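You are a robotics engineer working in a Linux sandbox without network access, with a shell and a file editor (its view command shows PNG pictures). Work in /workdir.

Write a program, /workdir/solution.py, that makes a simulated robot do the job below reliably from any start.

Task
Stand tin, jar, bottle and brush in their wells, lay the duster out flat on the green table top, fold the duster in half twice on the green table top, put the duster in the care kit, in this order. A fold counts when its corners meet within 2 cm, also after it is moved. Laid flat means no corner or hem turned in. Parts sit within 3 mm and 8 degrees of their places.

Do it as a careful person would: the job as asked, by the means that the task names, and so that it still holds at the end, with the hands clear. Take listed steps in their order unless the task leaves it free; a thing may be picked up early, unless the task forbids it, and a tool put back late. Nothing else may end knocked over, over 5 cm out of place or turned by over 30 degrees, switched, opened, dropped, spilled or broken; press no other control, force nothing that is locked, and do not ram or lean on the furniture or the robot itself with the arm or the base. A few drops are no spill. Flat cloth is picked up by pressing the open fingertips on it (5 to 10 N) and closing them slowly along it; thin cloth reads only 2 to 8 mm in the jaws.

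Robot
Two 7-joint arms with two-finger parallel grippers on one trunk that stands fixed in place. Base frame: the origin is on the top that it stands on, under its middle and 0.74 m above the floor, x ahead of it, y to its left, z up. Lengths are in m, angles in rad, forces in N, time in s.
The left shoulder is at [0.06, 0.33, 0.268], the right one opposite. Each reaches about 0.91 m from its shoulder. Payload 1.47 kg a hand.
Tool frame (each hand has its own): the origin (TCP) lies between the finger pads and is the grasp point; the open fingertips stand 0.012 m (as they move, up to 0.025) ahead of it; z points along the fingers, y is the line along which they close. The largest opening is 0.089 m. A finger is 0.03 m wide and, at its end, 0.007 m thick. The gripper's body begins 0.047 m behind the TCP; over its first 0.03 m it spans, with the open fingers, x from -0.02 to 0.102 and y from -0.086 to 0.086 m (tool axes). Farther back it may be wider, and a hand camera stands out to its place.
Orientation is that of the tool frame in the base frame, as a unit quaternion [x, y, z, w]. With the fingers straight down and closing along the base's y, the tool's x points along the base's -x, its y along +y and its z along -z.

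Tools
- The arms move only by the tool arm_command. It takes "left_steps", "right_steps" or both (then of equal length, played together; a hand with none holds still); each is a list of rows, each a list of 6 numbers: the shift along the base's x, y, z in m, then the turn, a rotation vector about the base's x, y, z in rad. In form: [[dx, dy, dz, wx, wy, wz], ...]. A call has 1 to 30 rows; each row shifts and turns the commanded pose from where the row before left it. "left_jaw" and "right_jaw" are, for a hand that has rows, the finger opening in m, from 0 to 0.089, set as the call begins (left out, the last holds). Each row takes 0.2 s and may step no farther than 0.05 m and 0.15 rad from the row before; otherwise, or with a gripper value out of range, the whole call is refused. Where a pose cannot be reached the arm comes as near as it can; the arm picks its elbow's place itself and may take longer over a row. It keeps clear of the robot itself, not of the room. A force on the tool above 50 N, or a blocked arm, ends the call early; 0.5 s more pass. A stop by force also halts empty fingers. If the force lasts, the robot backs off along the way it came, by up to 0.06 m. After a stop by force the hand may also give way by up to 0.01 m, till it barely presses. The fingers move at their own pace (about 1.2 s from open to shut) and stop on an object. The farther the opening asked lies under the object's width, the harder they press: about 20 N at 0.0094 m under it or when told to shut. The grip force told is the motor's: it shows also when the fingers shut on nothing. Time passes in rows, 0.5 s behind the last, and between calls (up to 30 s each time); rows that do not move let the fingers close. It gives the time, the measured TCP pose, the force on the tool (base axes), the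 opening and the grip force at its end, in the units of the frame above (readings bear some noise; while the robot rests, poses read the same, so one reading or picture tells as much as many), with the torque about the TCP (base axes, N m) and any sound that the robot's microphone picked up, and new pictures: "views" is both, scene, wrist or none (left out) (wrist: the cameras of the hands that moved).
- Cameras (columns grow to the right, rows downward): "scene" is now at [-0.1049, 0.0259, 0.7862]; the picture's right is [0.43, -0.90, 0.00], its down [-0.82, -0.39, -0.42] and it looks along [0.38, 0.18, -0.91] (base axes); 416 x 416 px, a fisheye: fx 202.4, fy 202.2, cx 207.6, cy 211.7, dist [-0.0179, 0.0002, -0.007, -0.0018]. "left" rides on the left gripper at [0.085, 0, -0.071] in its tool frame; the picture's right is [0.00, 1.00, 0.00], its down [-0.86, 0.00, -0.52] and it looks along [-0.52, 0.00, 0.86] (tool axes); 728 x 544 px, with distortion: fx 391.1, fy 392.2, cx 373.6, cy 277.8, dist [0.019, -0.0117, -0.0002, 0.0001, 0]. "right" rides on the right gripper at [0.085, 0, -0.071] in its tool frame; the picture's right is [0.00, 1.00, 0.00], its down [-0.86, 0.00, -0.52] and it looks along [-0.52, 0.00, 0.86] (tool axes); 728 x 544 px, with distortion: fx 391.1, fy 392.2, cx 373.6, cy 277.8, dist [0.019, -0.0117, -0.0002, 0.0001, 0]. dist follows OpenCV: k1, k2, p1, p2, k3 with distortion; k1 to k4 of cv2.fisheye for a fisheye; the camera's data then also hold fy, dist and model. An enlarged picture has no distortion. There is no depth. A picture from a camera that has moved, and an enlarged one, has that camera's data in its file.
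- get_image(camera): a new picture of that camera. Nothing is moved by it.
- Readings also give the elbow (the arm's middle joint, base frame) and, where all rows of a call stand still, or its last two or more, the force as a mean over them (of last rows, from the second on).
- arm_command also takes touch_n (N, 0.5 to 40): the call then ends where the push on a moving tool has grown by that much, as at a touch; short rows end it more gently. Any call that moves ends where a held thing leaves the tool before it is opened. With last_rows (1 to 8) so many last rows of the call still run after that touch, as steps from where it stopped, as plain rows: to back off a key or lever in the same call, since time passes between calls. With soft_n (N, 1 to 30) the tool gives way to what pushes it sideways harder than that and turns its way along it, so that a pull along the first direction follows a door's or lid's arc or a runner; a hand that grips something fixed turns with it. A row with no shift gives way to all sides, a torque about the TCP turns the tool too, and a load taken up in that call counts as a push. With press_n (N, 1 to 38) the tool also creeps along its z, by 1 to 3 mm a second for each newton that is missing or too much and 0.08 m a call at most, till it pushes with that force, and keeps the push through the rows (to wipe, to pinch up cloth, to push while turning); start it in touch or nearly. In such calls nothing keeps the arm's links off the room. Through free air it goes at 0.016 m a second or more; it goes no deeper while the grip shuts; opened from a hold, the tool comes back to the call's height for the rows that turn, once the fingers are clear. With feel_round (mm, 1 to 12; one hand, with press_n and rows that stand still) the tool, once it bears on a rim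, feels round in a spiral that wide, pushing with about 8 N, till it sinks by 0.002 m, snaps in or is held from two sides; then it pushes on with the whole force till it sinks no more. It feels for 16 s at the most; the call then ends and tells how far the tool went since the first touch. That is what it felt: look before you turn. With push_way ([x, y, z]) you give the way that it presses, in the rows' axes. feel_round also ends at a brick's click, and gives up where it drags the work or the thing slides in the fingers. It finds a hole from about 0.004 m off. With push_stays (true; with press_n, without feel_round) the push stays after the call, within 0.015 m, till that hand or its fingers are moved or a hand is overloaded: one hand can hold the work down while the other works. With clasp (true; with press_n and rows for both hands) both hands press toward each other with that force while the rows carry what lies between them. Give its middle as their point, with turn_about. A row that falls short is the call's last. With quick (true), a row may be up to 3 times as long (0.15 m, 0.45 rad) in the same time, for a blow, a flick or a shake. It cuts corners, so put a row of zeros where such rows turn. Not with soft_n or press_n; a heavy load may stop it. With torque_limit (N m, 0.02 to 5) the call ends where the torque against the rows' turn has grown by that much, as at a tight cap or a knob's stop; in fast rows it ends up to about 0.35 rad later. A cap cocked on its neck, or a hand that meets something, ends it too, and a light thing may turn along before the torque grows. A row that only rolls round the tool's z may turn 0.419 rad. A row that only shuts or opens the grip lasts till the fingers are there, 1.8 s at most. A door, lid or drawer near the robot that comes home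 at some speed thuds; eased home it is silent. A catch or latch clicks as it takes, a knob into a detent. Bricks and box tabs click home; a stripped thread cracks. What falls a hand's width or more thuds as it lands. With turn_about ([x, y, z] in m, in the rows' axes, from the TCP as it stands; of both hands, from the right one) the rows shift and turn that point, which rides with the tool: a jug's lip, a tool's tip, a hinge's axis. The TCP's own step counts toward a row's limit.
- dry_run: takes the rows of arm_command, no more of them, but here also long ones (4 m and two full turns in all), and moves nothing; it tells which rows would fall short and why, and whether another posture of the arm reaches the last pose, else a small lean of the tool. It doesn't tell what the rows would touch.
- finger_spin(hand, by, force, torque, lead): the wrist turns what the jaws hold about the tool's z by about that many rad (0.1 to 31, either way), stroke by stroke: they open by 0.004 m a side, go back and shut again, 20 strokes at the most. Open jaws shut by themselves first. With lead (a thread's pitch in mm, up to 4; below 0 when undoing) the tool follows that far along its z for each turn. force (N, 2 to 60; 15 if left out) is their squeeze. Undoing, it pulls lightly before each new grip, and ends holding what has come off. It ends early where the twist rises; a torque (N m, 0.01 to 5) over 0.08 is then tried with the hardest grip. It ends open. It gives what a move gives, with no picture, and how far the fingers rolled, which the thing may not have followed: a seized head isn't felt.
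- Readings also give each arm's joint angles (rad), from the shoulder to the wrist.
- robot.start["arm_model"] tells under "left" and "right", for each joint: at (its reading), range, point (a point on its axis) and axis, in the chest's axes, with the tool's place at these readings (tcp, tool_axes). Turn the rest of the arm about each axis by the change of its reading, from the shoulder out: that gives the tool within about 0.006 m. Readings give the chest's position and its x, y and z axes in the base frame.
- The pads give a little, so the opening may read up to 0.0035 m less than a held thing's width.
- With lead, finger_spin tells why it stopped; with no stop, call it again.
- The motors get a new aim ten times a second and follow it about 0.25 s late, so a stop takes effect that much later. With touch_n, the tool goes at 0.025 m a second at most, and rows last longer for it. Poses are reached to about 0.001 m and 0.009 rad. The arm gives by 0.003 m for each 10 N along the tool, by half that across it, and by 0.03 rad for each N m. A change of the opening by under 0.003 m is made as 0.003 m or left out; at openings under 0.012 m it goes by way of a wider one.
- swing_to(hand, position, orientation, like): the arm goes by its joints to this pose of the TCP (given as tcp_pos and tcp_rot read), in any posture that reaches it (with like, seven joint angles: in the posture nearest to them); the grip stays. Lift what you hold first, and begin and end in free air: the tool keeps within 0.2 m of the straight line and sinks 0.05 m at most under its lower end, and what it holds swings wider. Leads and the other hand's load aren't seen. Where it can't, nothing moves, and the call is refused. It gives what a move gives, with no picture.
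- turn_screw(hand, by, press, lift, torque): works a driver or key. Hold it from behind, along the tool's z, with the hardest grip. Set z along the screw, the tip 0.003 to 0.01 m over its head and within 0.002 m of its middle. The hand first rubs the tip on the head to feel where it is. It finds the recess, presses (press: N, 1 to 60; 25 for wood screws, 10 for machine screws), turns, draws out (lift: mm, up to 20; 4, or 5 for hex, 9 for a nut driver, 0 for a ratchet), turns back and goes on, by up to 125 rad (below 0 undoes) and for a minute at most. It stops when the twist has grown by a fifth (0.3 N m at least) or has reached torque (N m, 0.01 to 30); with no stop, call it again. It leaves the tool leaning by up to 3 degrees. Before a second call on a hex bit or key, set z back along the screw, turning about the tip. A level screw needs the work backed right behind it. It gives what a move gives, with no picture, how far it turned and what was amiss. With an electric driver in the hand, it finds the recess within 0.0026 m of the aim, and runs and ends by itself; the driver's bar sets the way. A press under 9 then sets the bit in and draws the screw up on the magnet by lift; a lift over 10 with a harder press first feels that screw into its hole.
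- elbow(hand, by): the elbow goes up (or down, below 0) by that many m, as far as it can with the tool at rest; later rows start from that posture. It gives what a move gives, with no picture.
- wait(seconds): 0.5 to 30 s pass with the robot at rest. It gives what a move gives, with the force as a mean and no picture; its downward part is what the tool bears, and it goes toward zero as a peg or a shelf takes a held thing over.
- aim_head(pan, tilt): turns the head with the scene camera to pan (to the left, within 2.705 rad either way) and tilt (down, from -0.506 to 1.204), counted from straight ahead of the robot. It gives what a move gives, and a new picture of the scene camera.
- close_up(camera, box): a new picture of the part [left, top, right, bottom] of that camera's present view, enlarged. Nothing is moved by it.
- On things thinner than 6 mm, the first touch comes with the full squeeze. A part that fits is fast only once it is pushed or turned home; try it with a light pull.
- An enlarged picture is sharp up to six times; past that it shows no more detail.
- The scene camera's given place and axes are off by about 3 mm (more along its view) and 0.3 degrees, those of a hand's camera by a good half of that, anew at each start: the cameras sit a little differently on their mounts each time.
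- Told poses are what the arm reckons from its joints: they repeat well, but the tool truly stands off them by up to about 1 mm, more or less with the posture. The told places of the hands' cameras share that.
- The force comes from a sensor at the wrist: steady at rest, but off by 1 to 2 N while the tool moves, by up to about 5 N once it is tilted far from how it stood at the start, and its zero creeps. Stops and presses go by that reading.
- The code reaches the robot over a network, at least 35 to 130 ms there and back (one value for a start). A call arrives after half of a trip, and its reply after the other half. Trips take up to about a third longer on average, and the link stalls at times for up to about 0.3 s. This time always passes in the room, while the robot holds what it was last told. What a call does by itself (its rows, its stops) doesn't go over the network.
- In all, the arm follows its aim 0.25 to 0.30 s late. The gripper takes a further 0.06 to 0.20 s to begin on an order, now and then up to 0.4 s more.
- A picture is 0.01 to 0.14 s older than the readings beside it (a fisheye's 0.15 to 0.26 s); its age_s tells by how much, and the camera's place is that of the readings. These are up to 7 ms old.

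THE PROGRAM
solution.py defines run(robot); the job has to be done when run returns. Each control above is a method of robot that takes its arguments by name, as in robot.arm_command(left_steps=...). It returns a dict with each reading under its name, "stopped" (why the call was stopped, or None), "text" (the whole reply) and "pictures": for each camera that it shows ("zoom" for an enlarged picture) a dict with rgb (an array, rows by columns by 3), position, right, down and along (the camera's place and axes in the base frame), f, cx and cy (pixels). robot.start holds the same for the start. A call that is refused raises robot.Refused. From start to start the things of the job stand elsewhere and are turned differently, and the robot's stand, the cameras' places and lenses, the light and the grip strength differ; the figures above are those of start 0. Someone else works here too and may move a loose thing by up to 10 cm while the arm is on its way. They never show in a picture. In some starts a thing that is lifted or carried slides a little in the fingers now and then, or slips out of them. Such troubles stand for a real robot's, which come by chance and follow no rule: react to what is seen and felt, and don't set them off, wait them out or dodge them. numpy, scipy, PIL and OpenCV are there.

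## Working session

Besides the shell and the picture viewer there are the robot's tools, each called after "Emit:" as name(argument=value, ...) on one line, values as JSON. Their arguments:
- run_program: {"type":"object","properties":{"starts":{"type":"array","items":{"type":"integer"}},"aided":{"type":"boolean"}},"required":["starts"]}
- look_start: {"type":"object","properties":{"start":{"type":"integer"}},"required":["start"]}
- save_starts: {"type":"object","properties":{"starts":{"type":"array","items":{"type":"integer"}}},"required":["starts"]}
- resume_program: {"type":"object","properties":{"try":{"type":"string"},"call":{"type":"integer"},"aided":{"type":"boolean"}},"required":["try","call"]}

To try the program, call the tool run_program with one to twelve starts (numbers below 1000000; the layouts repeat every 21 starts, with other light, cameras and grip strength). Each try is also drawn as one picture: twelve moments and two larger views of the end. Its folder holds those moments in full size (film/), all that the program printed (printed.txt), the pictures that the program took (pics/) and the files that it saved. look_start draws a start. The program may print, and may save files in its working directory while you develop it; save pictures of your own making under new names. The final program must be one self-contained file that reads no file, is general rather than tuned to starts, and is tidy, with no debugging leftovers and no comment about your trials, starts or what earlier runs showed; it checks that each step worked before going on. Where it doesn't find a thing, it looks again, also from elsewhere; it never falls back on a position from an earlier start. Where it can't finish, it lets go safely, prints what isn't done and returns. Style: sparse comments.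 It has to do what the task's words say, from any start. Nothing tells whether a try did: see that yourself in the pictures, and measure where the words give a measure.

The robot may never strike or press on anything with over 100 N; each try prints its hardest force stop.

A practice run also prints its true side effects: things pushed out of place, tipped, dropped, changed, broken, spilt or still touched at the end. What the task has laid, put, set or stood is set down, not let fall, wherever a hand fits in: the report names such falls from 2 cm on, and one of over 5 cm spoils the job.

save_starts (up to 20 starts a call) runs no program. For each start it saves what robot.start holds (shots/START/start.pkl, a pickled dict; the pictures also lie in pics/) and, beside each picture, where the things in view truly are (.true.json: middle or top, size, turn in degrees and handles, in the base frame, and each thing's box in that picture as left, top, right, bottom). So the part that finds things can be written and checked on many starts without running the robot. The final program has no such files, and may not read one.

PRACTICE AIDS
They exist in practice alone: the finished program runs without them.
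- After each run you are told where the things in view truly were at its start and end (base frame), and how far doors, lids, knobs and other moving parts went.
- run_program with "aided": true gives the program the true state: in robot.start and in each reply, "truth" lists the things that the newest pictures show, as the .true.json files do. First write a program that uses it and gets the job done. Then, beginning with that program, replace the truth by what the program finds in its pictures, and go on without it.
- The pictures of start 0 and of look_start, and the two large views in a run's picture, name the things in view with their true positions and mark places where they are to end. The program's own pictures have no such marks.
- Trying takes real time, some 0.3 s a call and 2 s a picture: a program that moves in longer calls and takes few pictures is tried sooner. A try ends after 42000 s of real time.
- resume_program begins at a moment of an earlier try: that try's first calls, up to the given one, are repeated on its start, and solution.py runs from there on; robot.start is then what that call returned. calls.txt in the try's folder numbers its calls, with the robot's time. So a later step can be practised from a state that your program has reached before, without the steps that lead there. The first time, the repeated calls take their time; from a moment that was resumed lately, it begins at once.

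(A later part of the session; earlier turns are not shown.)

View /workdir/viz/m.png

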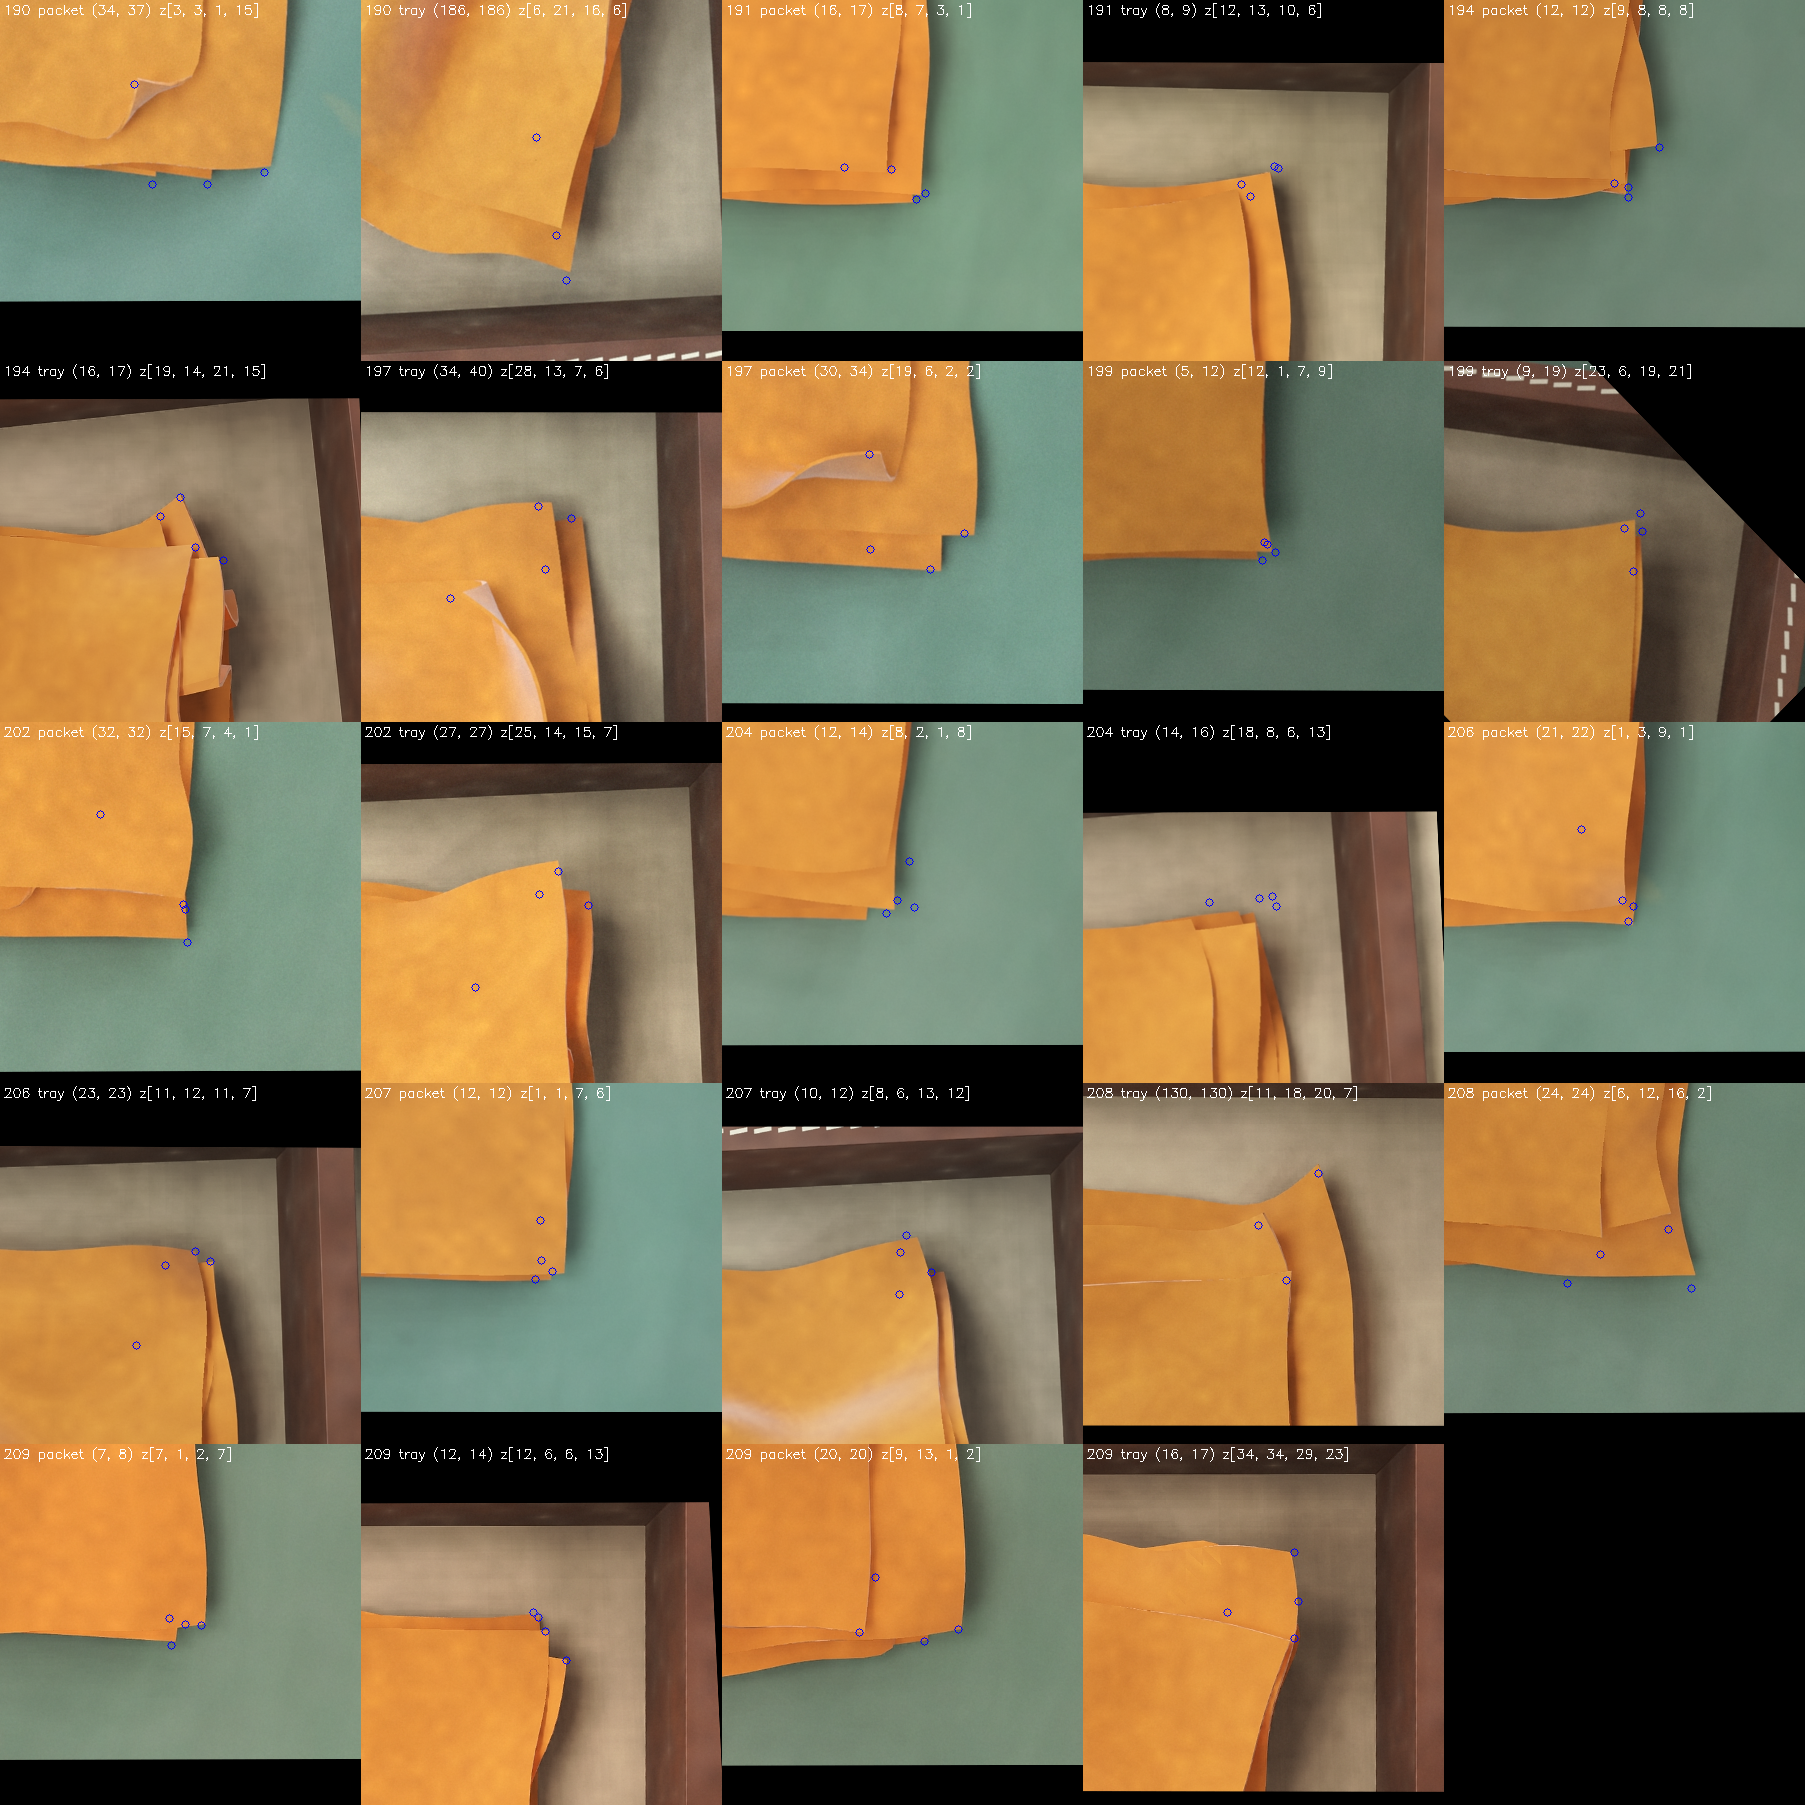

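```bash
cd /workdir && wc -l src/*.py && cat src/10_head.py src/20_arm.py src/30_rig.py
```

```text
   113 src/10_head.py
   143 src/20_arm.py
   284 src/30_rig.py
   177 src/40_view.py
   156 src/45_models.py
   162 src/50_lookout.py
    86 src/55_toppled.py
   367 src/60_items.py
   187 src/65_outline.py
   279 src/70_hands.py
   306 src/80_flatten.py
   286 src/85_fold.py
    27 src/90_run.py
  2573 total
"""Pack a leather care kit: four things into their wells, then the duster laid flat, folded twice and put in."""
import contextlib
import copy
import functools
import itertools

import cv2
import numpy as np
from scipy import ndimage
from scipy.optimize import least_squares
from scipy.spatial.distance import cdist
from scipy.spatial.transform import Rotation

HANDS = ("left", "right")
UP = np.array([0.0, 0.0, 1.0])
STILL = [0.0] * 6


class Retry(Exception):
    """A step went wrong in a way that a new look may mend."""


class Refusal(Retry):
    """The robot refused a call, and nothing moved."""


class GiveUp(Exception):
    """The job cannot be finished."""


def other(hand):
    return "right" if hand == "left" else "left"


def wrap(angle):
    return (angle + np.pi) % (2 * np.pi) - np.pi


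def norm(v):
    return float(np.linalg.norm(v))


def unit(v):
    return np.asarray(v, float) / (np.linalg.norm(v, axis=-1, keepdims=True) + 1e-12)


def heading(angle):
    return np.array([np.cos(angle), np.sin(angle)])


def angle_of(v):
    return float(np.arctan2(v[1], v[0]))


def perp(v):
    v = np.asarray(v)
    return np.stack([-v[..., 1], v[..., 0]], -1)


def cross2(a, b):
    return a[..., 0] * b[..., 1] - a[..., 1] * b[..., 0]


def at(xy, z):
    xy = np.asarray(xy, float)[..., :2]
    return np.concatenate([xy, np.broadcast_to(z, xy.shape[:-1])[..., None]], -1)


def turned(rotvec):
    return cv2.Rodrigues(np.asarray(rotvec, float))[0]


def rotvec_of(R):
    return Rotation.from_matrix(R).as_rotvec()


def placed(points, pose):
    """Points of a thing's own frame, for the thing at pose (x, y, yaw)."""
    points = np.array(points, float)
    points[..., :2] = points[..., :1] * heading(pose[2]) + points[..., 1:2] * perp(heading(pose[2])) + pose[:2]
    return points


def local(points, pose):
    d = np.asarray(points, float)[..., :2] - pose[:2]
    return np.stack([d @ heading(pose[2]), d @ perp(heading(pose[2]))], -1)


def down(yaw, pitch=0.0):
    """Fingers down, the camera's side toward yaw; pitch tips the fingers toward that side."""
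    return turned(yaw * UP) @ turned([0, -pitch, 0]) @ np.diag([1.0, -1.0, -1.0])


def upright(xy, yaw=0.0, z=0.0):
    return at(xy, z), turned(yaw * UP)


def lean(R):
    return float(np.arccos(np.clip(abs(R[2, 2]), 0, 1)))


def compose(a, b):
    return a[0] + a[1] @ b[0], a[1] @ b[1]


def inverse(a):
    return -a[1].T @ a[0], a[1].T


def tip_length(opening):
    return np.sqrt(0.055 ** 2 - (opening / 2 - 0.009) ** 2) - 0.03


# ---------------------------------------------------------------- arms and clearance

def beads(*bars):
    """Spheres (x, y, z, radius) along bars given as (start, end, radius, count)."""
    return np.vstack([np.c_[np.linspace(a, b, n), np.full(n, r)] for a, b, r, n in bars])


def hand_spheres(p, R, opening):
    w, tip = opening / 2, tip_length(opening)
    bars = [((0.05, 0, -0.12), (0.075, 0, -0.1), 0.012, 2), ((0.086, 0, -0.066), (0.097, 0, -0.087), 0.021, 2),
            ((0, -0.02, -0.105), (0, 0.02, -0.105), 0.04, 2), ((-0.045, 0, -0.091), (-0.045, 0, -0.115), 0.02, 2),
            ((0, 0.046, -0.18), (0, 0.046, -0.18), 0.015, 1)]
    for s in (-1, 1):
        bars += [((-0.011, s * (w + 0.003), tip - 0.004), (0.011, s * (w + 0.003), tip - 0.004), 0.004, 4),
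                 ((-0.008, s * (w + 0.006), tip - 0.02), (0.008, s * (w + 0.006), tip - 0.02), 0.008, 2),
                 ((0, s * (w + 0.012), tip - 0.04), (0, s * (w + 0.024), tip - 0.064), 0.015, 3),
                 ((0, s * (w / 2 + 0.044), -0.068), (0, s * 0.045, -0.09), 0.018, 2)]
    s = beads(*bars)
    s[:, :3] = s[:, :3] @ R.T + p
    return s


TRUNK = beads(((0, 0, 0.03), (0, 0, 0.09), 0.05, 3), ((0.04, 0, 0.12), (0.04, 0, 0.12), 0.035, 1),
              ((-0.005, 0, 0.13), (-0.11, 0, 0.76), 0.028, 18))
NOBODY, ARM_BEADS = np.zeros((0, 4)), 30
LENS = np.array([0.085, 0.0, -0.071])


def gap(a, b):
    return float((cdist(a[:, :3], b[:, :3]) - a[:, 3:] - b[:, 3]).min()) if len(a) and len(b) else 1.0


class Arm:
    def __init__(self, model, chest):
        self.q0, self.limits = np.array(model["at"]), np.array(model["range"])
        self.points, self.axes = np.array(model["point"]) + chest, unit(model["axis"])
        self.tcp = np.array(model["tcp"]) + chest
        self.tool = Rotation.from_matrix(np.array(model["tool_axes"]).T).as_matrix()
        self.shoulder = self.points[1]
        self.side = np.sign(self.shoulder[1])

    def fk(self, q):
        R, t, P, A = np.eye(3), np.zeros(3), np.empty((7, 3)), np.empty((7, 3))
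        for i in range(7):
            P[i], A[i] = R @ self.points[i] + t, R @ self.axes[i]
            R = R @ turned(self.axes[i] * (q[i] - self.q0[i]))
            t = P[i] - R @ self.points[i]
        return R @ self.tcp + t, R @ self.tool, P, A

    def bearing(self, p):
        return angle_of(np.asarray(p)[:2] - self.shoulder[:2])

    def reach(self, p):
        return norm(np.asarray(p)[:2] - self.shoulder[:2])

    def converge(self, q, p, R, swivel=None, rounds=6):
        """Least joint motion from q to the pose; with swivel, the elbow leans that far toward the trunk."""
        for _ in range(rounds):
            p0, R0, P, A = self.fk(q)
            J = np.vstack([np.cross(A, p0 - P).T, 0.3 * A.T])
            e = np.r_[p - p0, 0.3 * cv2.Rodrigues(R @ R0.T)[0].ravel()]
            if swivel is not None:
                ahead = unit(P[5] - P[1])
                normal = turned(self.side * swivel * ahead) @ unit(np.cross(UP, ahead))
                J = np.vstack([J, 0.3 * (np.cross(A, P[3] - P) @ normal) * (np.arange(7) < 3)])
                e = np.r_[e, -0.2 * normal @ (P[3] - P[1])]
            if norm(e) < 3e-4:
                return q
            dq = J.T @ np.linalg.solve(J @ J.T + 1e-5 * np.eye(len(e)), e)
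            q = q + dq * min(1.0, 0.4 / np.abs(dq).max())
        return None

    def posture(self, p, R, swivel):
        """Elbow-up joint angles for a pose, or None."""
        wrist = p - 0.247 * R[:, 2]
        far = np.clip(self.reach(wrist) / 0.65, 0, 1)
        q = np.array([-self.side * self.bearing(wrist), 1.6 * far ** 2 - 0.7, 0.0, 2.9 - 1.7 * far, 0.0, 1.0, 0.0])
        q[6] = rotvec_of(self.fk(q)[1].T @ R)[2] * np.sign(self.axes[6] @ self.tool[:, 2])
        q = self.converge(q, p, R, swivel, 30)
        if q is None:
            return None
        q = np.r_[wrap(q[:3]), q[3], wrap(q[4]), q[5], wrap(q[6])]
        flipped = np.r_[wrap(q[0] + np.pi), -q[1], wrap(q[2] + np.pi), q[3:]]
        return min((q, flipped), key=lambda v: abs(v[0]) + abs(v[2]))

    def swivel(self, q):
        P = self.fk(q)[2]
        ahead = unit(P[5] - P[1])
        aside = unit(np.cross(UP, ahead))
        return self.side * np.arctan2((P[1] - P[3]) @ aside, (P[3] - P[1]) @ np.cross(ahead, aside))

    def tucked(self, q):
        """The left elbow can swing out to the wall or in to the trunk: a posture nearer the middle, or None."""
        swivel = self.swivel(q) if self.side > 0 else 0.0
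        if abs(q[1]) < 0.4 and swivel > (0.15 if q[3] < 2.85 else 0.35):
            return self.converge(q, *self.fk(q)[:2], swivel + 0.2 + 0.7 * (0.4 - abs(q[1])), 20)
        if swivel > 0.7 and gap(self.spheres(q, 0.0)[0][5:], TRUNK) < 0.052:
            return self.converge(q, *self.fk(q)[:2], swivel - 0.18, 20)

    def advance(self, q, p, R):
        tucked = self.tucked(q)
        return self.converge(q if tucked is None else tucked, p, R)

    def slack(self, q):
        return float(min((q - self.limits[:, 0]).min(), (self.limits[:, 1] - q).min(), q[3] - 0.5, 3.13 - q[3]))

    def spheres(self, q, opening):
        """Spheres of the upper arm, of the forearm and of the hand."""
        p, R, P, A = self.fk(q)
        S, E, W = P[1], P[3], P[5]
        up, fore = unit(P[2] - S), A[4] * np.sign(A[4] @ (W - E))
        s, e, w, bend = -0.095 * self.side * A[1], 0.095 * self.side * A[3], 0.046 * self.side * A[5], W - 0.26 * fore
        upper = beads((at(S, 0.04), S, 0.048, 6), (S + s, S + s + 0.11 * up, 0.046, 3),
                      (S + 0.13 * up, E, 0.048, 4), (E + e / 2, E + e, 0.046, 2))
        lower = beads((bend + e, bend, 0.045, 3), (W - 0.2 * fore, W, 0.044, 5), (W - 0.08 * fore + 0.6 * w, W + w, 0.04, 2),
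                      (W - w / 2, W - w / 2, 0.04, 1), (P[6] - 0.09 * R[:, 2], P[6] + 0.02 * R[:, 2], 0.041, 4))
        return upper, lower, hand_spheres(p, R, opening)


def line(start, *stops, step=0.04, turn=0.13, long_way=False, least=1):
    """Poses along straight legs, without the start; long_way turns the other way about the vertical."""
    poses, (p0, R0) = [], start
    for p, R in stops:
        yaw = wrap(angle_of(R[:, 1]) - angle_of(R0[:, 1]))
        if long_way and abs(yaw) > 0.5:
            yaw -= 2 * np.pi * np.sign(yaw)
        rest = rotvec_of(turned(-yaw * UP) @ R @ R0.T)
        n = int(max(least, np.ceil(norm(p - p0) / step), np.ceil((np.hypot(yaw, norm(rest)) + abs(rest[2])) / turn)))
        poses += [(p0 + (p - p0) * t, turned(yaw * t * UP) @ turned(rest * t) @ R0) for t in np.arange(1, n + 1) / n]
        p0, R0 = p, R
    return poses


def together(start, *stops, **pace):
    """Paths of equal length for the hands of these {hand: pose} stops."""
    paths = {hand: [] for hand in start}
    for a, b in zip((start,) + stops, stops):
        count = max(len(line(a[hand], b[hand], **pace)) for hand in start)
        for hand in start:
            paths[hand] += line(a[hand], b[hand], least=count, **pace)
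    return paths


KIT_HALF, KIT_TOP = np.array([0.1525, 0.102]), 0.03
TRAY, TRAY_HALF, TRAY_FLOOR = np.array([0.0505, 0.0]), np.array([0.095, 0.095]), 0.005
INSERT, INSERT_HALF, INSERT_TOP = np.array([-0.0985, 0.0]), np.array([0.047, 0.095]), 0.024
WELL_FLOOR, WELL_PLAY = 0.012, 0.00075
ELBOW_ROOM = {"left": 0.262, "right": 0.21}


class Rig:
    """The robot, with what is known of the room and moves that keep clear of it."""

    def __init__(self, robot):
        self.robot, self.state = robot, dict(robot.start)
        chest = np.array(self.state["chest position"])
        self.arms = {h: Arm(self.state["arm_model"][h], chest) for h in HANDS}
        self.aims = {hand: self.pose(hand) for hand in HANDS}
        self.table, self.edges = None, []
        self.kit, self.berth, self.leeway = None, 0.0, 0.0
        self.things = {}

    def call(self, name, **arguments):
        try:
            reply = getattr(self.robot, name)(**arguments)
        except self.robot.Refused as refusal:
            raise Refusal(refusal) from refusal
        self.state.update(reply)
        if "clock" in reply:
            for hand in HANDS:
                self.follow(hand, reply.get("stopped") or "press_n" in arguments)
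        if "passed its limit" in reply["text"]:
            hand = "left" if "(left hand)" in reply["text"] else "right"
            self.things[f"bump {len(self.things)}"] = hand_spheres(*self.pose(hand), self.opening(hand))
            raise Retry(f"the {hand} hand met something")
        if "was blocked" in reply["text"] or "leant on" in reply["text"] and "press_n" in arguments:
            raise Retry("an arm was blocked")
        return reply

    def follow(self, hand, lost):
        """Rows add to the commanded pose, and the readings scatter round it: keep a mean."""
        (p, R), (now, S) = self.aims[hand], self.pose(hand)
        turn = rotvec_of(S @ R.T)
        share = 1.0 if lost or norm(now - p) > 0.0025 or norm(turn) > 0.02 else 0.25
        self.aims[hand] = p + share * (now - p), turned(share * turn) @ R

    def pose(self, hand):
        return np.array(self.state[hand + "_tcp_pos"]), Rotation.from_quat(self.state[hand + "_tcp_rot"]).as_matrix()

    def joints(self, hand):
        return np.array(self.state[hand + "_joint angles"])

    def opening(self, hand):
        return self.state[hand + "_opening"]

    def force(self, hand):
        return np.array(self.state[hand + "_contact_force"])

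    @property
    def edge(self):
        """Where the table top ends, ahead."""
        return np.median(self.edges[-3:]) if self.edges else self.table[1] + 0.004

    def ground(self, s):
        """Height of what lies under each sphere."""
        if self.kit is None:
            return np.zeros(len(s))
        where, r = local(s, self.kit), s[:, 3:]
        height = np.where((np.abs(where) < KIT_HALF + r + self.berth).all(1), KIT_TOP, 0.0)
        height[(np.abs(where - TRAY) < TRAY_HALF - r).all(1)] = TRAY_FLOOR
        height[(np.abs(where - INSERT) < INSERT_HALF - r).all(1)] = INSERT_TOP
        return np.where(s[:, 0] - s[:, 3] > self.edge, -0.1, height)

    def room(self, hand, q, opening, partner=None, ignore=None):
        """Spare clearance of a posture, below zero where it is too near to anything."""
        arm = self.arms[hand]
        upper, lower, tool = arm.spheres(q, opening)
        if partner is None:
            partner = self.body(other(hand))
        moving = np.vstack([upper[5:], lower, tool])
        things = np.vstack([NOBODY] + [s for name, s in self.things.items() if name != ignore])
        wide = min(self.table[3] - 0.005 - (moving[:, 1] + moving[:, 3]).max(),
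                   gap(moving, TRUNK) - 0.015, gap(upper[5:], TRUNK) - 0.032, gap(moving, partner) - 0.01,
                   gap(lower, partner[:ARM_BEADS]) - 0.018, gap(upper[11:], partner) - 0.044, gap(moving, partner[11:15]) - 0.044,
                   gap(tool, partner[:ARM_BEADS]) - 0.03, gap(moving[:-len(tool)], partner[ARM_BEADS:]) - 0.03,
                   gap(np.vstack([lower[3:], tool]), upper[:9]) - 0.01)
        return min(wide + self.leeway, (arm.slack(q) - 0.04) / 10, (moving[:, 0] - moving[:, 3]).min() + ELBOW_ROOM[hand],
                   (tool[:, :2] - tool[:, 3:] - [-0.06, min(self.table[2], -0.4) - 0.11]).min(),
                   self.table[1] + 0.19 - (tool[:, 0] + tool[:, 3]).max(), gap(tool, things) - 0.004, gap(lower, things) - 0.02,
                   (tool[:, 2] - tool[:, 3] * 0.9 - self.ground(tool)).min() + 0.002,
                   (lower[:, 2] - lower[:, 3] - self.ground(lower)).min() - 0.006)

    def body(self, hand, q=None, opening=None):
        return np.vstack(self.arms[hand].spheres(self.joints(hand) if q is None else q,
                                                 self.opening(hand) if opening is None else opening))

    def trace(self, hand, q, poses, opening, partner=None, ignore=None):
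        """The postures along a path, or None if one is out of reach or too near to something."""
        partner = self.body(other(hand)) if partner is None else partner
        floor, postures = min(0.0, self.room(hand, q, opening, partner, ignore) - 0.001), []
        for p, R in poses:
            q = self.arms[hand].advance(q, p, R)
            if q is None or self.room(hand, q, opening, partner, ignore) < floor:
                return None
            postures.append(q)
        return postures

    def trace_both(self, paths, start=None, opening=None, strict=False, give=0.0):
        """The postures at the end of paths played together, or None."""
        def room():
            return min(self.room(hand, q[hand], jaws[hand], self.body(other(hand), q[other(hand)], jaws[other(hand)])) for hand in paths)

        jaws = {hand: opening if opening and hand in paths else self.opening(hand) for hand in HANDS}
        q = {hand: self.joints(hand) for hand in HANDS} | (start or {})
        floor = 0.0 if strict else min(-give, room() - 0.001)
        for poses in zip(*paths.values()):
            for hand, pose in zip(paths, poses):
                q[hand] = self.arms[hand].advance(q[hand], *pose)
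                if q[hand] is None:
                    return None
            if room() < floor:
                return None
        return q

    def postures(self, hand, p, R, opening, partner=None, ignore=None):
        for swivel in (0.8, 1.0, 0.55, 0.3, 0.0, -0.3) if hand == "left" else (0.0, -0.35, 0.35, -0.7, 0.7):
            q = self.arms[hand].posture(p, R, swivel)
            if q is None:
                return
            if self.room(hand, q, opening, partner, ignore) >= 0:
                yield q

    def set_elbow(self, hand, q):
        now, wanted = (self.arms[hand].fk(v)[2][3, 2] for v in (self.joints(hand), q))
        self.call("elbow", hand=hand, by=float(wanted - now))

    def rows_ahead(self, path):
        """Tuck the left elbow in if need be; gives how many poses of its path it can follow before it needs that again."""
        arm, q = self.arms["left"], self.joints("left")
        tucked = arm.tucked(q)
        if tucked is not None and self.room("left", tucked, self.opening("left")) > -0.01:
            self.set_elbow("left", tucked)
            q = self.joints("left")
        limit, slack = max(self.table[3], self.leftmost(q) + 0.002), min(-0.01, arm.slack(q) - 0.02)
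        for count, pose in enumerate(path, 1):
            q = arm.converge(q, *pose)
            if q is None or self.leftmost(q) > limit or arm.slack(q) < slack:
                if count == 1:
                    raise Retry("the left arm could meet the wall")
                return count - 1
            if arm.tucked(q) is not None:
                return count
        return len(path)

    def leftmost(self, q):
        spheres = self.body("left", q)[5:ARM_BEADS]
        return (spheres[:, 1] + spheres[:, 3]).max()

    def glide(self, paths, jaws=None, **options):
        """Follow poses with one hand or both; the paths are of equal length."""
        stops = [dict(zip(paths, poses)) for poses in zip(*paths.values())]
        paths = together({hand: self.aims[hand] for hand in paths}, *stops, step=0.049, turn=0.148)
        while True:
            count = self.rows_ahead(paths["left"][:30]) if "left" in paths else 30
            arguments = {hand + "_jaw": float(w) for hand, w in (jaws or {}).items()}
            for hand, path in paths.items():
                chain = [self.aims[hand]] + path[:count]
                rows = np.array([np.r_[b[0] - a[0], rotvec_of(b[1] @ a[1].T)] for a, b in zip(chain, chain[1:])])
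                rows[0] /= max(1.0, norm(rows[0, :3]) / 0.0495, norm(rows[0, 3:]) / 0.149)
                arguments[hand + "_steps"], self.aims[hand] = rows.tolist(), chain[-1]
            reply = self.call("arm_command", **arguments, **options)
            paths, jaws = {hand: path[count:] for hand, path in paths.items()}, None
            if reply["stopped"] or not all(paths.values()):
                return reply

    def move(self, hand, p, R=None, step=0.04, jaw=None, **options):
        start = self.aims[hand]
        path = line(start, (np.asarray(p, float), start[1] if R is None else R), step=step)
        return self.glide({hand: path}, None if jaw is None else {hand: jaw}, **options)

    def shift(self, hand, by, **options):
        return self.move(hand, self.aims[hand][0] + by, **options)

    def set_jaws(self, jaws, rows=1, **options):
        arguments = {hand + "_steps": [STILL] * rows for hand in jaws}
        return self.call("arm_command", **arguments, **{hand + "_jaw": float(w) for hand, w in jaws.items()}, **options)

    def arrived(self, hand, p, R, within=0.006):
        now = self.pose(hand)
        return norm(now[0] - p) < within and norm(rotvec_of(now[1] @ R.T)) < 0.06

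    def eased(self, leeway, function, *arguments):
        """Call a function with this much less clearance asked for."""
        self.leeway += leeway
        try:
            return function(*arguments)
        finally:
            self.leeway -= leeway

    def travel(self, hand, p, R, jaw=None, suits=lambda q: True):
        """Take an empty hand to a pose, in a posture that suits what is to follow. False if there is no way."""
        def go(*goal):
            return self.go_straight(hand, *goal) or self.go_by_joints(hand, *goal)

        def squeeze(*goal):
            return self.eased(0.01, go, *goal)

        arm, goal = self.arms[hand], (np.asarray(p, float), R, jaw, suits)
        if go(*goal):
            return True
        if not any(suits(q) for q in self.postures(hand, *goal[:2], jaw or self.opening(hand))):
            return False
        hubs = [(at(arm.shoulder[:2] + 0.36 * heading(way), 0.25), down(way)) for way in (arm.bearing(p), -0.2 * arm.side)]
        return (self.get_clear(hand) and go(*goal) or any(go(*hub) and go(*goal) for hub in hubs)
                or squeeze(*goal) or any(squeeze(*hub) and squeeze(*goal) for hub in hubs))

    def get_clear(self, hand):
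        """Ease a cramped arm away from what it is near, by small moves. False if none was needed or found."""
        def room(q):
            return -1.0 if q is None else self.room(hand, q, self.opening(hand)) + 0.002 * min(arm.slack(q), 0.4)

        arm, moved = self.arms[hand], False
        for _ in range(6):
            (p, R), q = self.aims[hand], self.joints(hand)
            steps = [(p + 0.02 * unit(way), R) for way in itertools.product((-1, 0, 1), (-1, 0, 1), (0, 1)) if any(way)]
            step = max(steps + [(p, turned(yaw * UP) @ R) for yaw in (-0.25, 0.25)],
                       key=lambda pose: room(arm.converge(q, *pose)) + 0.05 * pose[0][2])
            raised = arm.converge(q, p, R, arm.swivel(q) - np.clip(arm.swivel(q), -0.2, 0.2), 20) if abs(arm.swivel(q)) > 0.35 else q
            gains = [room(v) - room(q) for v in (arm.converge(q, *step), raised)]
            if room(q) > 0.02 or max(gains) < 0.001:
                break
            moved = True
            if gains[0] > gains[1]:
                self.move(hand, *step)
            else:
                self.set_elbow(hand, raised)
        return moved

    def go_straight(self, hand, p, R, jaw=None, suits=lambda q: True):
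        start, opening = self.pose(hand), max(self.opening(hand), jaw or 0.0)
        near = norm(start[0][:2] - p[:2]) < 0.03 and norm(rotvec_of(R @ start[1].T)) < 0.4
        for level, long_way in itertools.product((0.0,) * near + (0.14, 0.22), (False, True)):
            top = max(level, min(start[0][2], p[2]))
            stops = [(at(start[0], top), start[1])] * bool(start[0][2] < top - 0.005)
            stops += [(at(p, top), R)] * bool(p[2] < top - 0.005)
            path = line(start, *stops, (p, R), long_way=long_way)
            postures = self.trace(hand, self.joints(hand), path, opening)
            if postures and self.room(hand, postures[-1], jaw or opening) >= 0 and suits(postures[-1]):
                self.glide({hand: path}, None if jaw is None else {hand: jaw})
                return self.arrived(hand, p, R) and self.eased(0.004, suits, self.joints(hand))
        return False

    def go_by_joints(self, hand, p, R, jaw=None, suits=lambda q: True):
        opening = jaw or self.opening(hand)
        for level in (0.17, 0.24, 0.32):
            top = (at(p, max(p[2], level)), R)
            descent = line(top, (p, R))
            for q in self.postures(hand, *top, opening):
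                postures = self.trace(hand, q, descent, opening)
                if postures and suits(postures[-1]) and self.swing(hand, q, *top, level):
                    if self.trace(hand, self.joints(hand), descent, opening):
                        self.move(hand, p, R, jaw=jaw)
                        return self.arrived(hand, p, R) and self.eased(0.004, suits, self.joints(hand))
        return False

    def swing(self, hand, goal, p, R, level):
        start, opening, partner = self.pose(hand), self.opening(hand), self.body(other(hand))
        rise = line(start, (at(start[0], max(start[0][2], level)), start[1]))
        postures = self.trace(hand, self.joints(hand), rise, opening)
        if not postures:
            return False
        q, arm = postures[-1], self.arms[hand]
        floor = min(0.0, self.room(hand, q, opening) - 0.002)
        for t in np.linspace(0, 1, 14):
            between = q + t * (goal - q)
            if self.room(hand, between, opening, partner) < floor or arm.fk(between)[0][2] < 0.13:
                return False
        if start[0][2] < level - 0.005:
            self.glide({hand: rise})
        try:
            self.call("swing_to", hand=hand, position=p.tolist(), like=goal.tolist(),
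                      orientation=Rotation.from_matrix(R).as_quat().tolist())
        except Refusal:
            return False
        return self.arrived(hand, p, R)
```

```bash
cd /workdir && cat src/70_hands.py
```

```text
# ---------------------------------------------------------------- handling cloth

def tip_pose(point, R, opening=0.0):
    """The tool pose with the fingertips over a point and their lowest corner at its height."""
    return point + 0.015 * abs(R[2, 0]) * UP - tip_length(opening) * R[:, 2], R


class Errand:
    """One hand's poses for a move on the cloth: over it, just above it, and on with shut fingers.
    The entry is the way that the open fingers take from just above it."""

    def __init__(self, rig, hand, poses, jaw, paired=False, entry=None):
        aside = [0, -0.12 * (paired and hand == "right"), 0]
        self.rig, self.hand, self.jaw = rig, hand, jaw
        self.poses = [(at(poses[0][0] + aside, 0.17), poses[0][1])] + poses
        self.entry = self.poses[:2] + (entry or poses[1:2])

    def suits(self, q):
        """Whether the arm can play the errand from this posture."""
        rig, hand = self.rig, self.hand
        postures = rig.trace(hand, q, line(*self.entry), self.jaw, NOBODY) and rig.trace(hand, q, line(*self.poses), 0.01, NOBODY)
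        if not postures or hand == "right":
            return bool(postures)
        # Near the upright, or with the forearm folded onto the shoulder, the left arm swings its elbow out to the wall.
        _, shoulder, twist, elbow = np.array(postures).T[:4]
        shoulder = np.abs(shoulder) + 5 * rig.leeway
        bend = np.minimum(2.84 + 0.4 * np.clip(shoulder - 0.3, 0, 0.3) + 5 * rig.leeway, 2.755 + 0.7 * np.maximum(1.45 - twist, 0))
        return bool((shoulder > 0.25).all() and (elbow < bend).all())

    def postures(self):
        found = self.rig.postures(self.hand, *self.poses[0], self.jaw, NOBODY)
        return list(itertools.islice(filter(self.suits, found), 3))


def stops_of(errands):
    return [dict(zip((errand.hand for errand in errands), poses)) for poses in zip(*(errand.poses for errand in errands))]


def agree(rig, errands, postures):
    stops, jaw = stops_of(errands), max(errand.jaw for errand in errands)
    return all(rig.trace_both(together(*part), postures, opening, strict=True)
               for part, opening in ((stops[:3], jaw), (stops, 0.01)))


def rehearse(rig, errands):
    """Postures from which the hands can play their errands together, or None."""
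    if not all(errand.postures for errand in errands):
        return None
    if len(errands) == 1:
        rig.park(other(errands[0].hand))
    choices = itertools.product(*([(errand.hand, q) for q in errand.postures] for errand in errands))
    return next((choice for choice in map(dict, choices) if agree(rig, errands, choice)), None)


def get_ready(rig, errands):
    """Bring the empty hands over the cloth, in postures that suit their errands."""
    postures = rehearse(rig, errands)
    if postures is None:
        return False
    if len(errands) == 2:
        rig.park("right")
    for errand, leeway in zip(errands, (0.0, 0.004)):
        def suits(q):
            return errand.suits(q) and rig.eased(leeway, agree, rig, errands, postures | {errand.hand: q})

        if not rig.travel(errand.hand, *errand.poses[0], errand.jaw, suits):
            return False
        postures[errand.hand] = rig.joints(errand.hand)
    play(rig, stops_of(errands)[1], jaws={errand.hand: errand.jaw for errand in errands})
    return True


def make_room(rig, paths):
    """Whether the arms can follow these paths, if need be with an elbow raised or lowered."""
    if rig.trace_both(paths, give=0.01):
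        return True
    for change, hand in itertools.product((0.12, -0.12, 0.25, -0.25), paths):
        arm, q = rig.arms[hand], rig.joints(hand)
        moved = arm.converge(q, *arm.fk(q)[:2], arm.swivel(q) + change, 20) if abs(arm.swivel(q)) > 0.25 else None
        if moved is not None and rig.room(hand, moved, rig.opening(hand)) > -0.005 and rig.trace_both(paths, {hand: moved}, give=0.005):
            rig.set_elbow(hand, moved)
            break
    return rig.trace_both(paths, give=0.01) is not None


def play(rig, *stops, step=0.04, jaws=None, **options):
    paths = together({hand: rig.aims[hand] for hand in stops[0]}, *stops, step=step)
    if not make_room(rig, paths):
        raise Retry("the arms cannot make that move")
    reply = rig.glide(paths, jaws, **options)
    if not reply["stopped"] and any(norm(rig.pose(hand)[0] - path[-1][0]) > 0.02 for hand, path in paths.items()):
        raise Retry("an arm fell short")
    return reply


def nearest(rig, stops):
    return np.argmin([sum(norm(p - rig.aims[hand][0]) for hand, (p, _) in stop.items()) for stop in stops])


def convey(rig, *stops, step=0.03):
    """Play these stops; where one hand loses the cloth, the other takes it on."""
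    for _ in range(3):
        if not play(rig, *stops, step=step)["stopped"]:
            return
        if not any(holding(rig, hand) for hand in stops[0]):
            break
        stops = stops[min(nearest(rig, stops) + 1, len(stops) - 1):]
    raise Retry("the duster slipped from the fingers")


def press(rig, hands, force, **options):
    """Lower the fingers from just above the cloth till they press on it."""
    for _ in range(8):
        before = [rig.pose(hand)[0][2] for hand in hands]
        rig.call("arm_command", **{hand + "_steps": [STILL] * 5 for hand in hands}, press_n=force, push_way=[0, 0, -1], **options)
        if all(z - rig.pose(hand)[0][2] < 0.001 for hand, z in zip(hands, before)):
            return


def descend(rig, stop):
    paths = together({hand: rig.aims[hand] for hand in stop}, stop, step=0.01)
    rig.glide(paths, touch_n=6)
    if max(tips(rig, hand)[2] for hand in stop) > 0.024:
        raise Retry("the fingers do not get down to the duster")


def weak_gaps(rig, hands):
    """For the hands that squeeze weakly, the opening to shut from once more."""
    return {hand: max(0.005, rig.opening(hand) + 0.0035) for hand in hands if rig.state[hand + "_finger_force"] < 12}


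def squeeze(rig, gaps, rows=1, **options):
    """Shut by way of these openings: only a last close from a narrow gap brings the full squeeze."""
    for _ in range(3):
        if gaps:
            rig.set_jaws(gaps, rows, **options)
            rig.set_jaws({hand: 0.0 for hand in gaps}, max(rows - 1, 1), **options)
            gaps = weak_gaps(rig, gaps)


def pinch(rig, hands, force):
    """Gather cloth between the pressing fingers."""
    press(rig, hands, force)
    squeeze(rig, {hand: 0.005 for hand in hands}, 5, press_n=force, push_way=[0, 0, -1])


def take_up(rig, errands, force, tries=3):
    """Go down and pinch; fingers that come up empty try again from a wider gap."""
    for attempt in range(tries):
        stop, jaws = stops_of(errands)[2], {errand.hand: min(errand.jaw + 0.012 * attempt, 0.089) for errand in errands}
        if attempt:
            rig.glide({hand: [(p + 0.008 * UP, R)] for hand, (p, R) in stop.items()})
            rig.set_jaws(jaws)
        descend(rig, stop)
        pinch(rig, list(stop), force + 1.5 * attempt)
        jammed = [hand for hand in stop if rig.opening(hand) > 0.006]
        if jammed:
            rig.glide({hand: [(rig.aims[hand][0] + z * UP, rig.aims[hand][1]) for z in (0.006, 0.012, 0.012, 0.004)] for hand in jammed})
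            weak = [hand for hand in jammed if holding(rig, hand) and rig.state[hand + "_finger_force"] < 12]
            if weak:
                pinch(rig, weak, 3)
        errands = [errand for errand in errands if not holding(rig, errand.hand)]
        if not errands:
            return
    raise Retry("the duster is not between the fingers")


def unpinch(rig, ways, width, force, pull=None):
    """Undo a pinch: press, and part the fingers while each hand follows its way by half of that. A pull takes up slack."""
    press(rig, list(ways), force)
    for jaw in np.linspace(0, width, 1 + round(width / 0.012))[1:]:
        rows = {hand + "_steps": [STILL, [*(jaw - rig.opening(hand)) / 2 * way, 0, 0, 0, 0], STILL] for hand, way in ways.items()}
        rig.call("arm_command", **rows, **{hand + "_jaw": float(jaw) for hand in ways}, press_n=force, push_way=[0, 0, -1])
    if pull is not None:
        rows = {hand + "_steps": [[*(pull + 0.008 * way) / 5, 0, 0, 0, 0]] * 5 for hand, way in ways.items()}
        rig.call("arm_command", **rows, press_n=4, push_way=[0, 0, -1])
    rig.glide({hand: line(rig.aims[hand], (rig.aims[hand][0] + 0.085 * UP, rig.aims[hand][1]), least=6) for hand in ways})


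def slide(rig, *stops, force=5):
    """Press open fingers on the cloth and push it over the table by way of these (x, y, yaw). False if no hand can."""
    for hand, quarter in itertools.product(HANDS, (0, 2, 1, 3)):
        places = np.array(stops) + [0, 0, quarter * np.pi / 2]
        pitch = np.mean([pitch_for(rig, hand, at(place, 0.0), place[2]) for place in places])
        heights = [(places[0], 0.06)] + [(place, 0.016) for place in places] + [(places[-1], 0.07)]
        poses = [tip_pose(at(place, z), down(place[2], pitch), 0.08) for place, z in heights]
        if get_ready(rig, [Errand(rig, hand, poses, 0.08)]):
            descend(rig, {hand: poses[1]})
            press(rig, [hand], force)
            for p, R in poses[2:-1]:
                path = line(rig.aims[hand], (at(p, rig.aims[hand][0][2]), R), step=0.012, turn=0.07, least=3)
                rig.glide({hand: path}, press_n=force, push_way=[0, 0, -1])
            rig.shift(hand, 0.06 * UP, step=0.015)
            return True
    return False


def tilt_for(rig, hand, point):
    """How far the fingers should lean away from the shoulder, for the arm to reach this point and leave the other room."""
    tilt = np.interp(rig.arms[hand].reach(point) + 0.3 * max(point[2] - 0.12, 0), [0.17, 0.36, 0.58, 0.85], [-0.65, 0, 0, 0.6])
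    return max(tilt, np.interp(point[1] - point[0], [-0.26, -0.19], [0, 0.24])) if hand == "right" and point[1] > 0 else tilt


def pitch_for(rig, hand, point, yaw):
    """As much of that lean as keeps both fingertips at one height."""
    along = np.cos(yaw - rig.arms[hand].bearing(point))
    return np.clip(tilt_for(rig, hand, point) * along / (0.85 * along ** 2 + 0.15), -0.55, 0.55)


def level(rig, hand, point, yaw, opening=0.0):
    return tip_pose(point, down(yaw, pitch_for(rig, hand, point, yaw)), opening)


def leaning(rig, hand, point, yaw):
    axis = -perp(heading(rig.arms[hand].bearing(point)))
    return tip_pose(point, turned(at(tilt_for(rig, hand, point) * axis, 0.0)) @ down(yaw))


def tips(rig, hand):
    p, R = rig.aims[hand]
    return p + tip_length(0.0) * R[:, 2]


def tighten(rig, safe, most):
    """Draw the hands apart to a span that the cloth surely has, then on till it pulls; gives the span."""
    way = unit(at(tips(rig, "left") - tips(rig, "right"), 0.0))

    def span():
        return norm(tips(rig, "left") - tips(rig, "right"))

    def pull_at(goal):
        stop = {hand: (rig.aims[hand][0] + sign * (goal - span()) / 2 * way, rig.aims[hand][1]) for hand, sign in zip(HANDS, (1, -1))}
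        play(rig, stop)
        return (rig.force("right") - rig.force("left")) @ way / 2

    if safe < most - 0.01:
        slack = pull_at(safe - 0.01)
        for goal in np.arange(safe, most, 0.007):
            if pull_at(goal) > slack + 0.9:
                return goal - 0.008
    return most


def holding(rig, hand, least=0.0004):
    return least < rig.opening(hand) < 0.02


def firm(rig, hand):
    """Whether the fingers squeeze a whole ridge."""
    return 0.0012 < rig.opening(hand) < 0.006 and rig.state[hand + "_finger_force"] > 12


def release(rig):
    """Lower what the fingers may hold, open them and lift them clear."""
    def go(hand, by):
        path = line(rig.aims[hand], (rig.aims[hand][0] + by, rig.aims[hand][1]), step=0.02)
        while path and not rig.trace(hand, rig.joints(hand), path, 0.01):
            path.pop()
        with contextlib.suppress(Retry):
            if path:
                rig.glide({hand: path})

    shut = [hand for hand in HANDS if rig.opening(hand) < 0.025]
    for hand in (hand for hand in shut if holding(rig, hand)):
        go(hand, np.minimum([rig.table[1] - 0.1, 1, 1] - tips(rig, hand), 0) * (tips(rig, hand)[2] > 0.06))
    for hand in shut:
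        height, slant = tips(rig, hand)[2], abs(rig.aims[hand][1][2, 1])
        if height > 0.06 and holding(rig, hand) or slant > 0.1 and height < 0.03:
            go(hand, (0.04 - height) * UP)
    if shut:
        rig.set_jaws({hand: 0.04 for hand in shut})
    for hand in HANDS:
        if tips(rig, hand)[2] < 0.09:
            go(hand, (0.1 - tips(rig, hand)[2]) * UP)
        with contextlib.suppress(Retry):
            rig.get_clear(hand)
```

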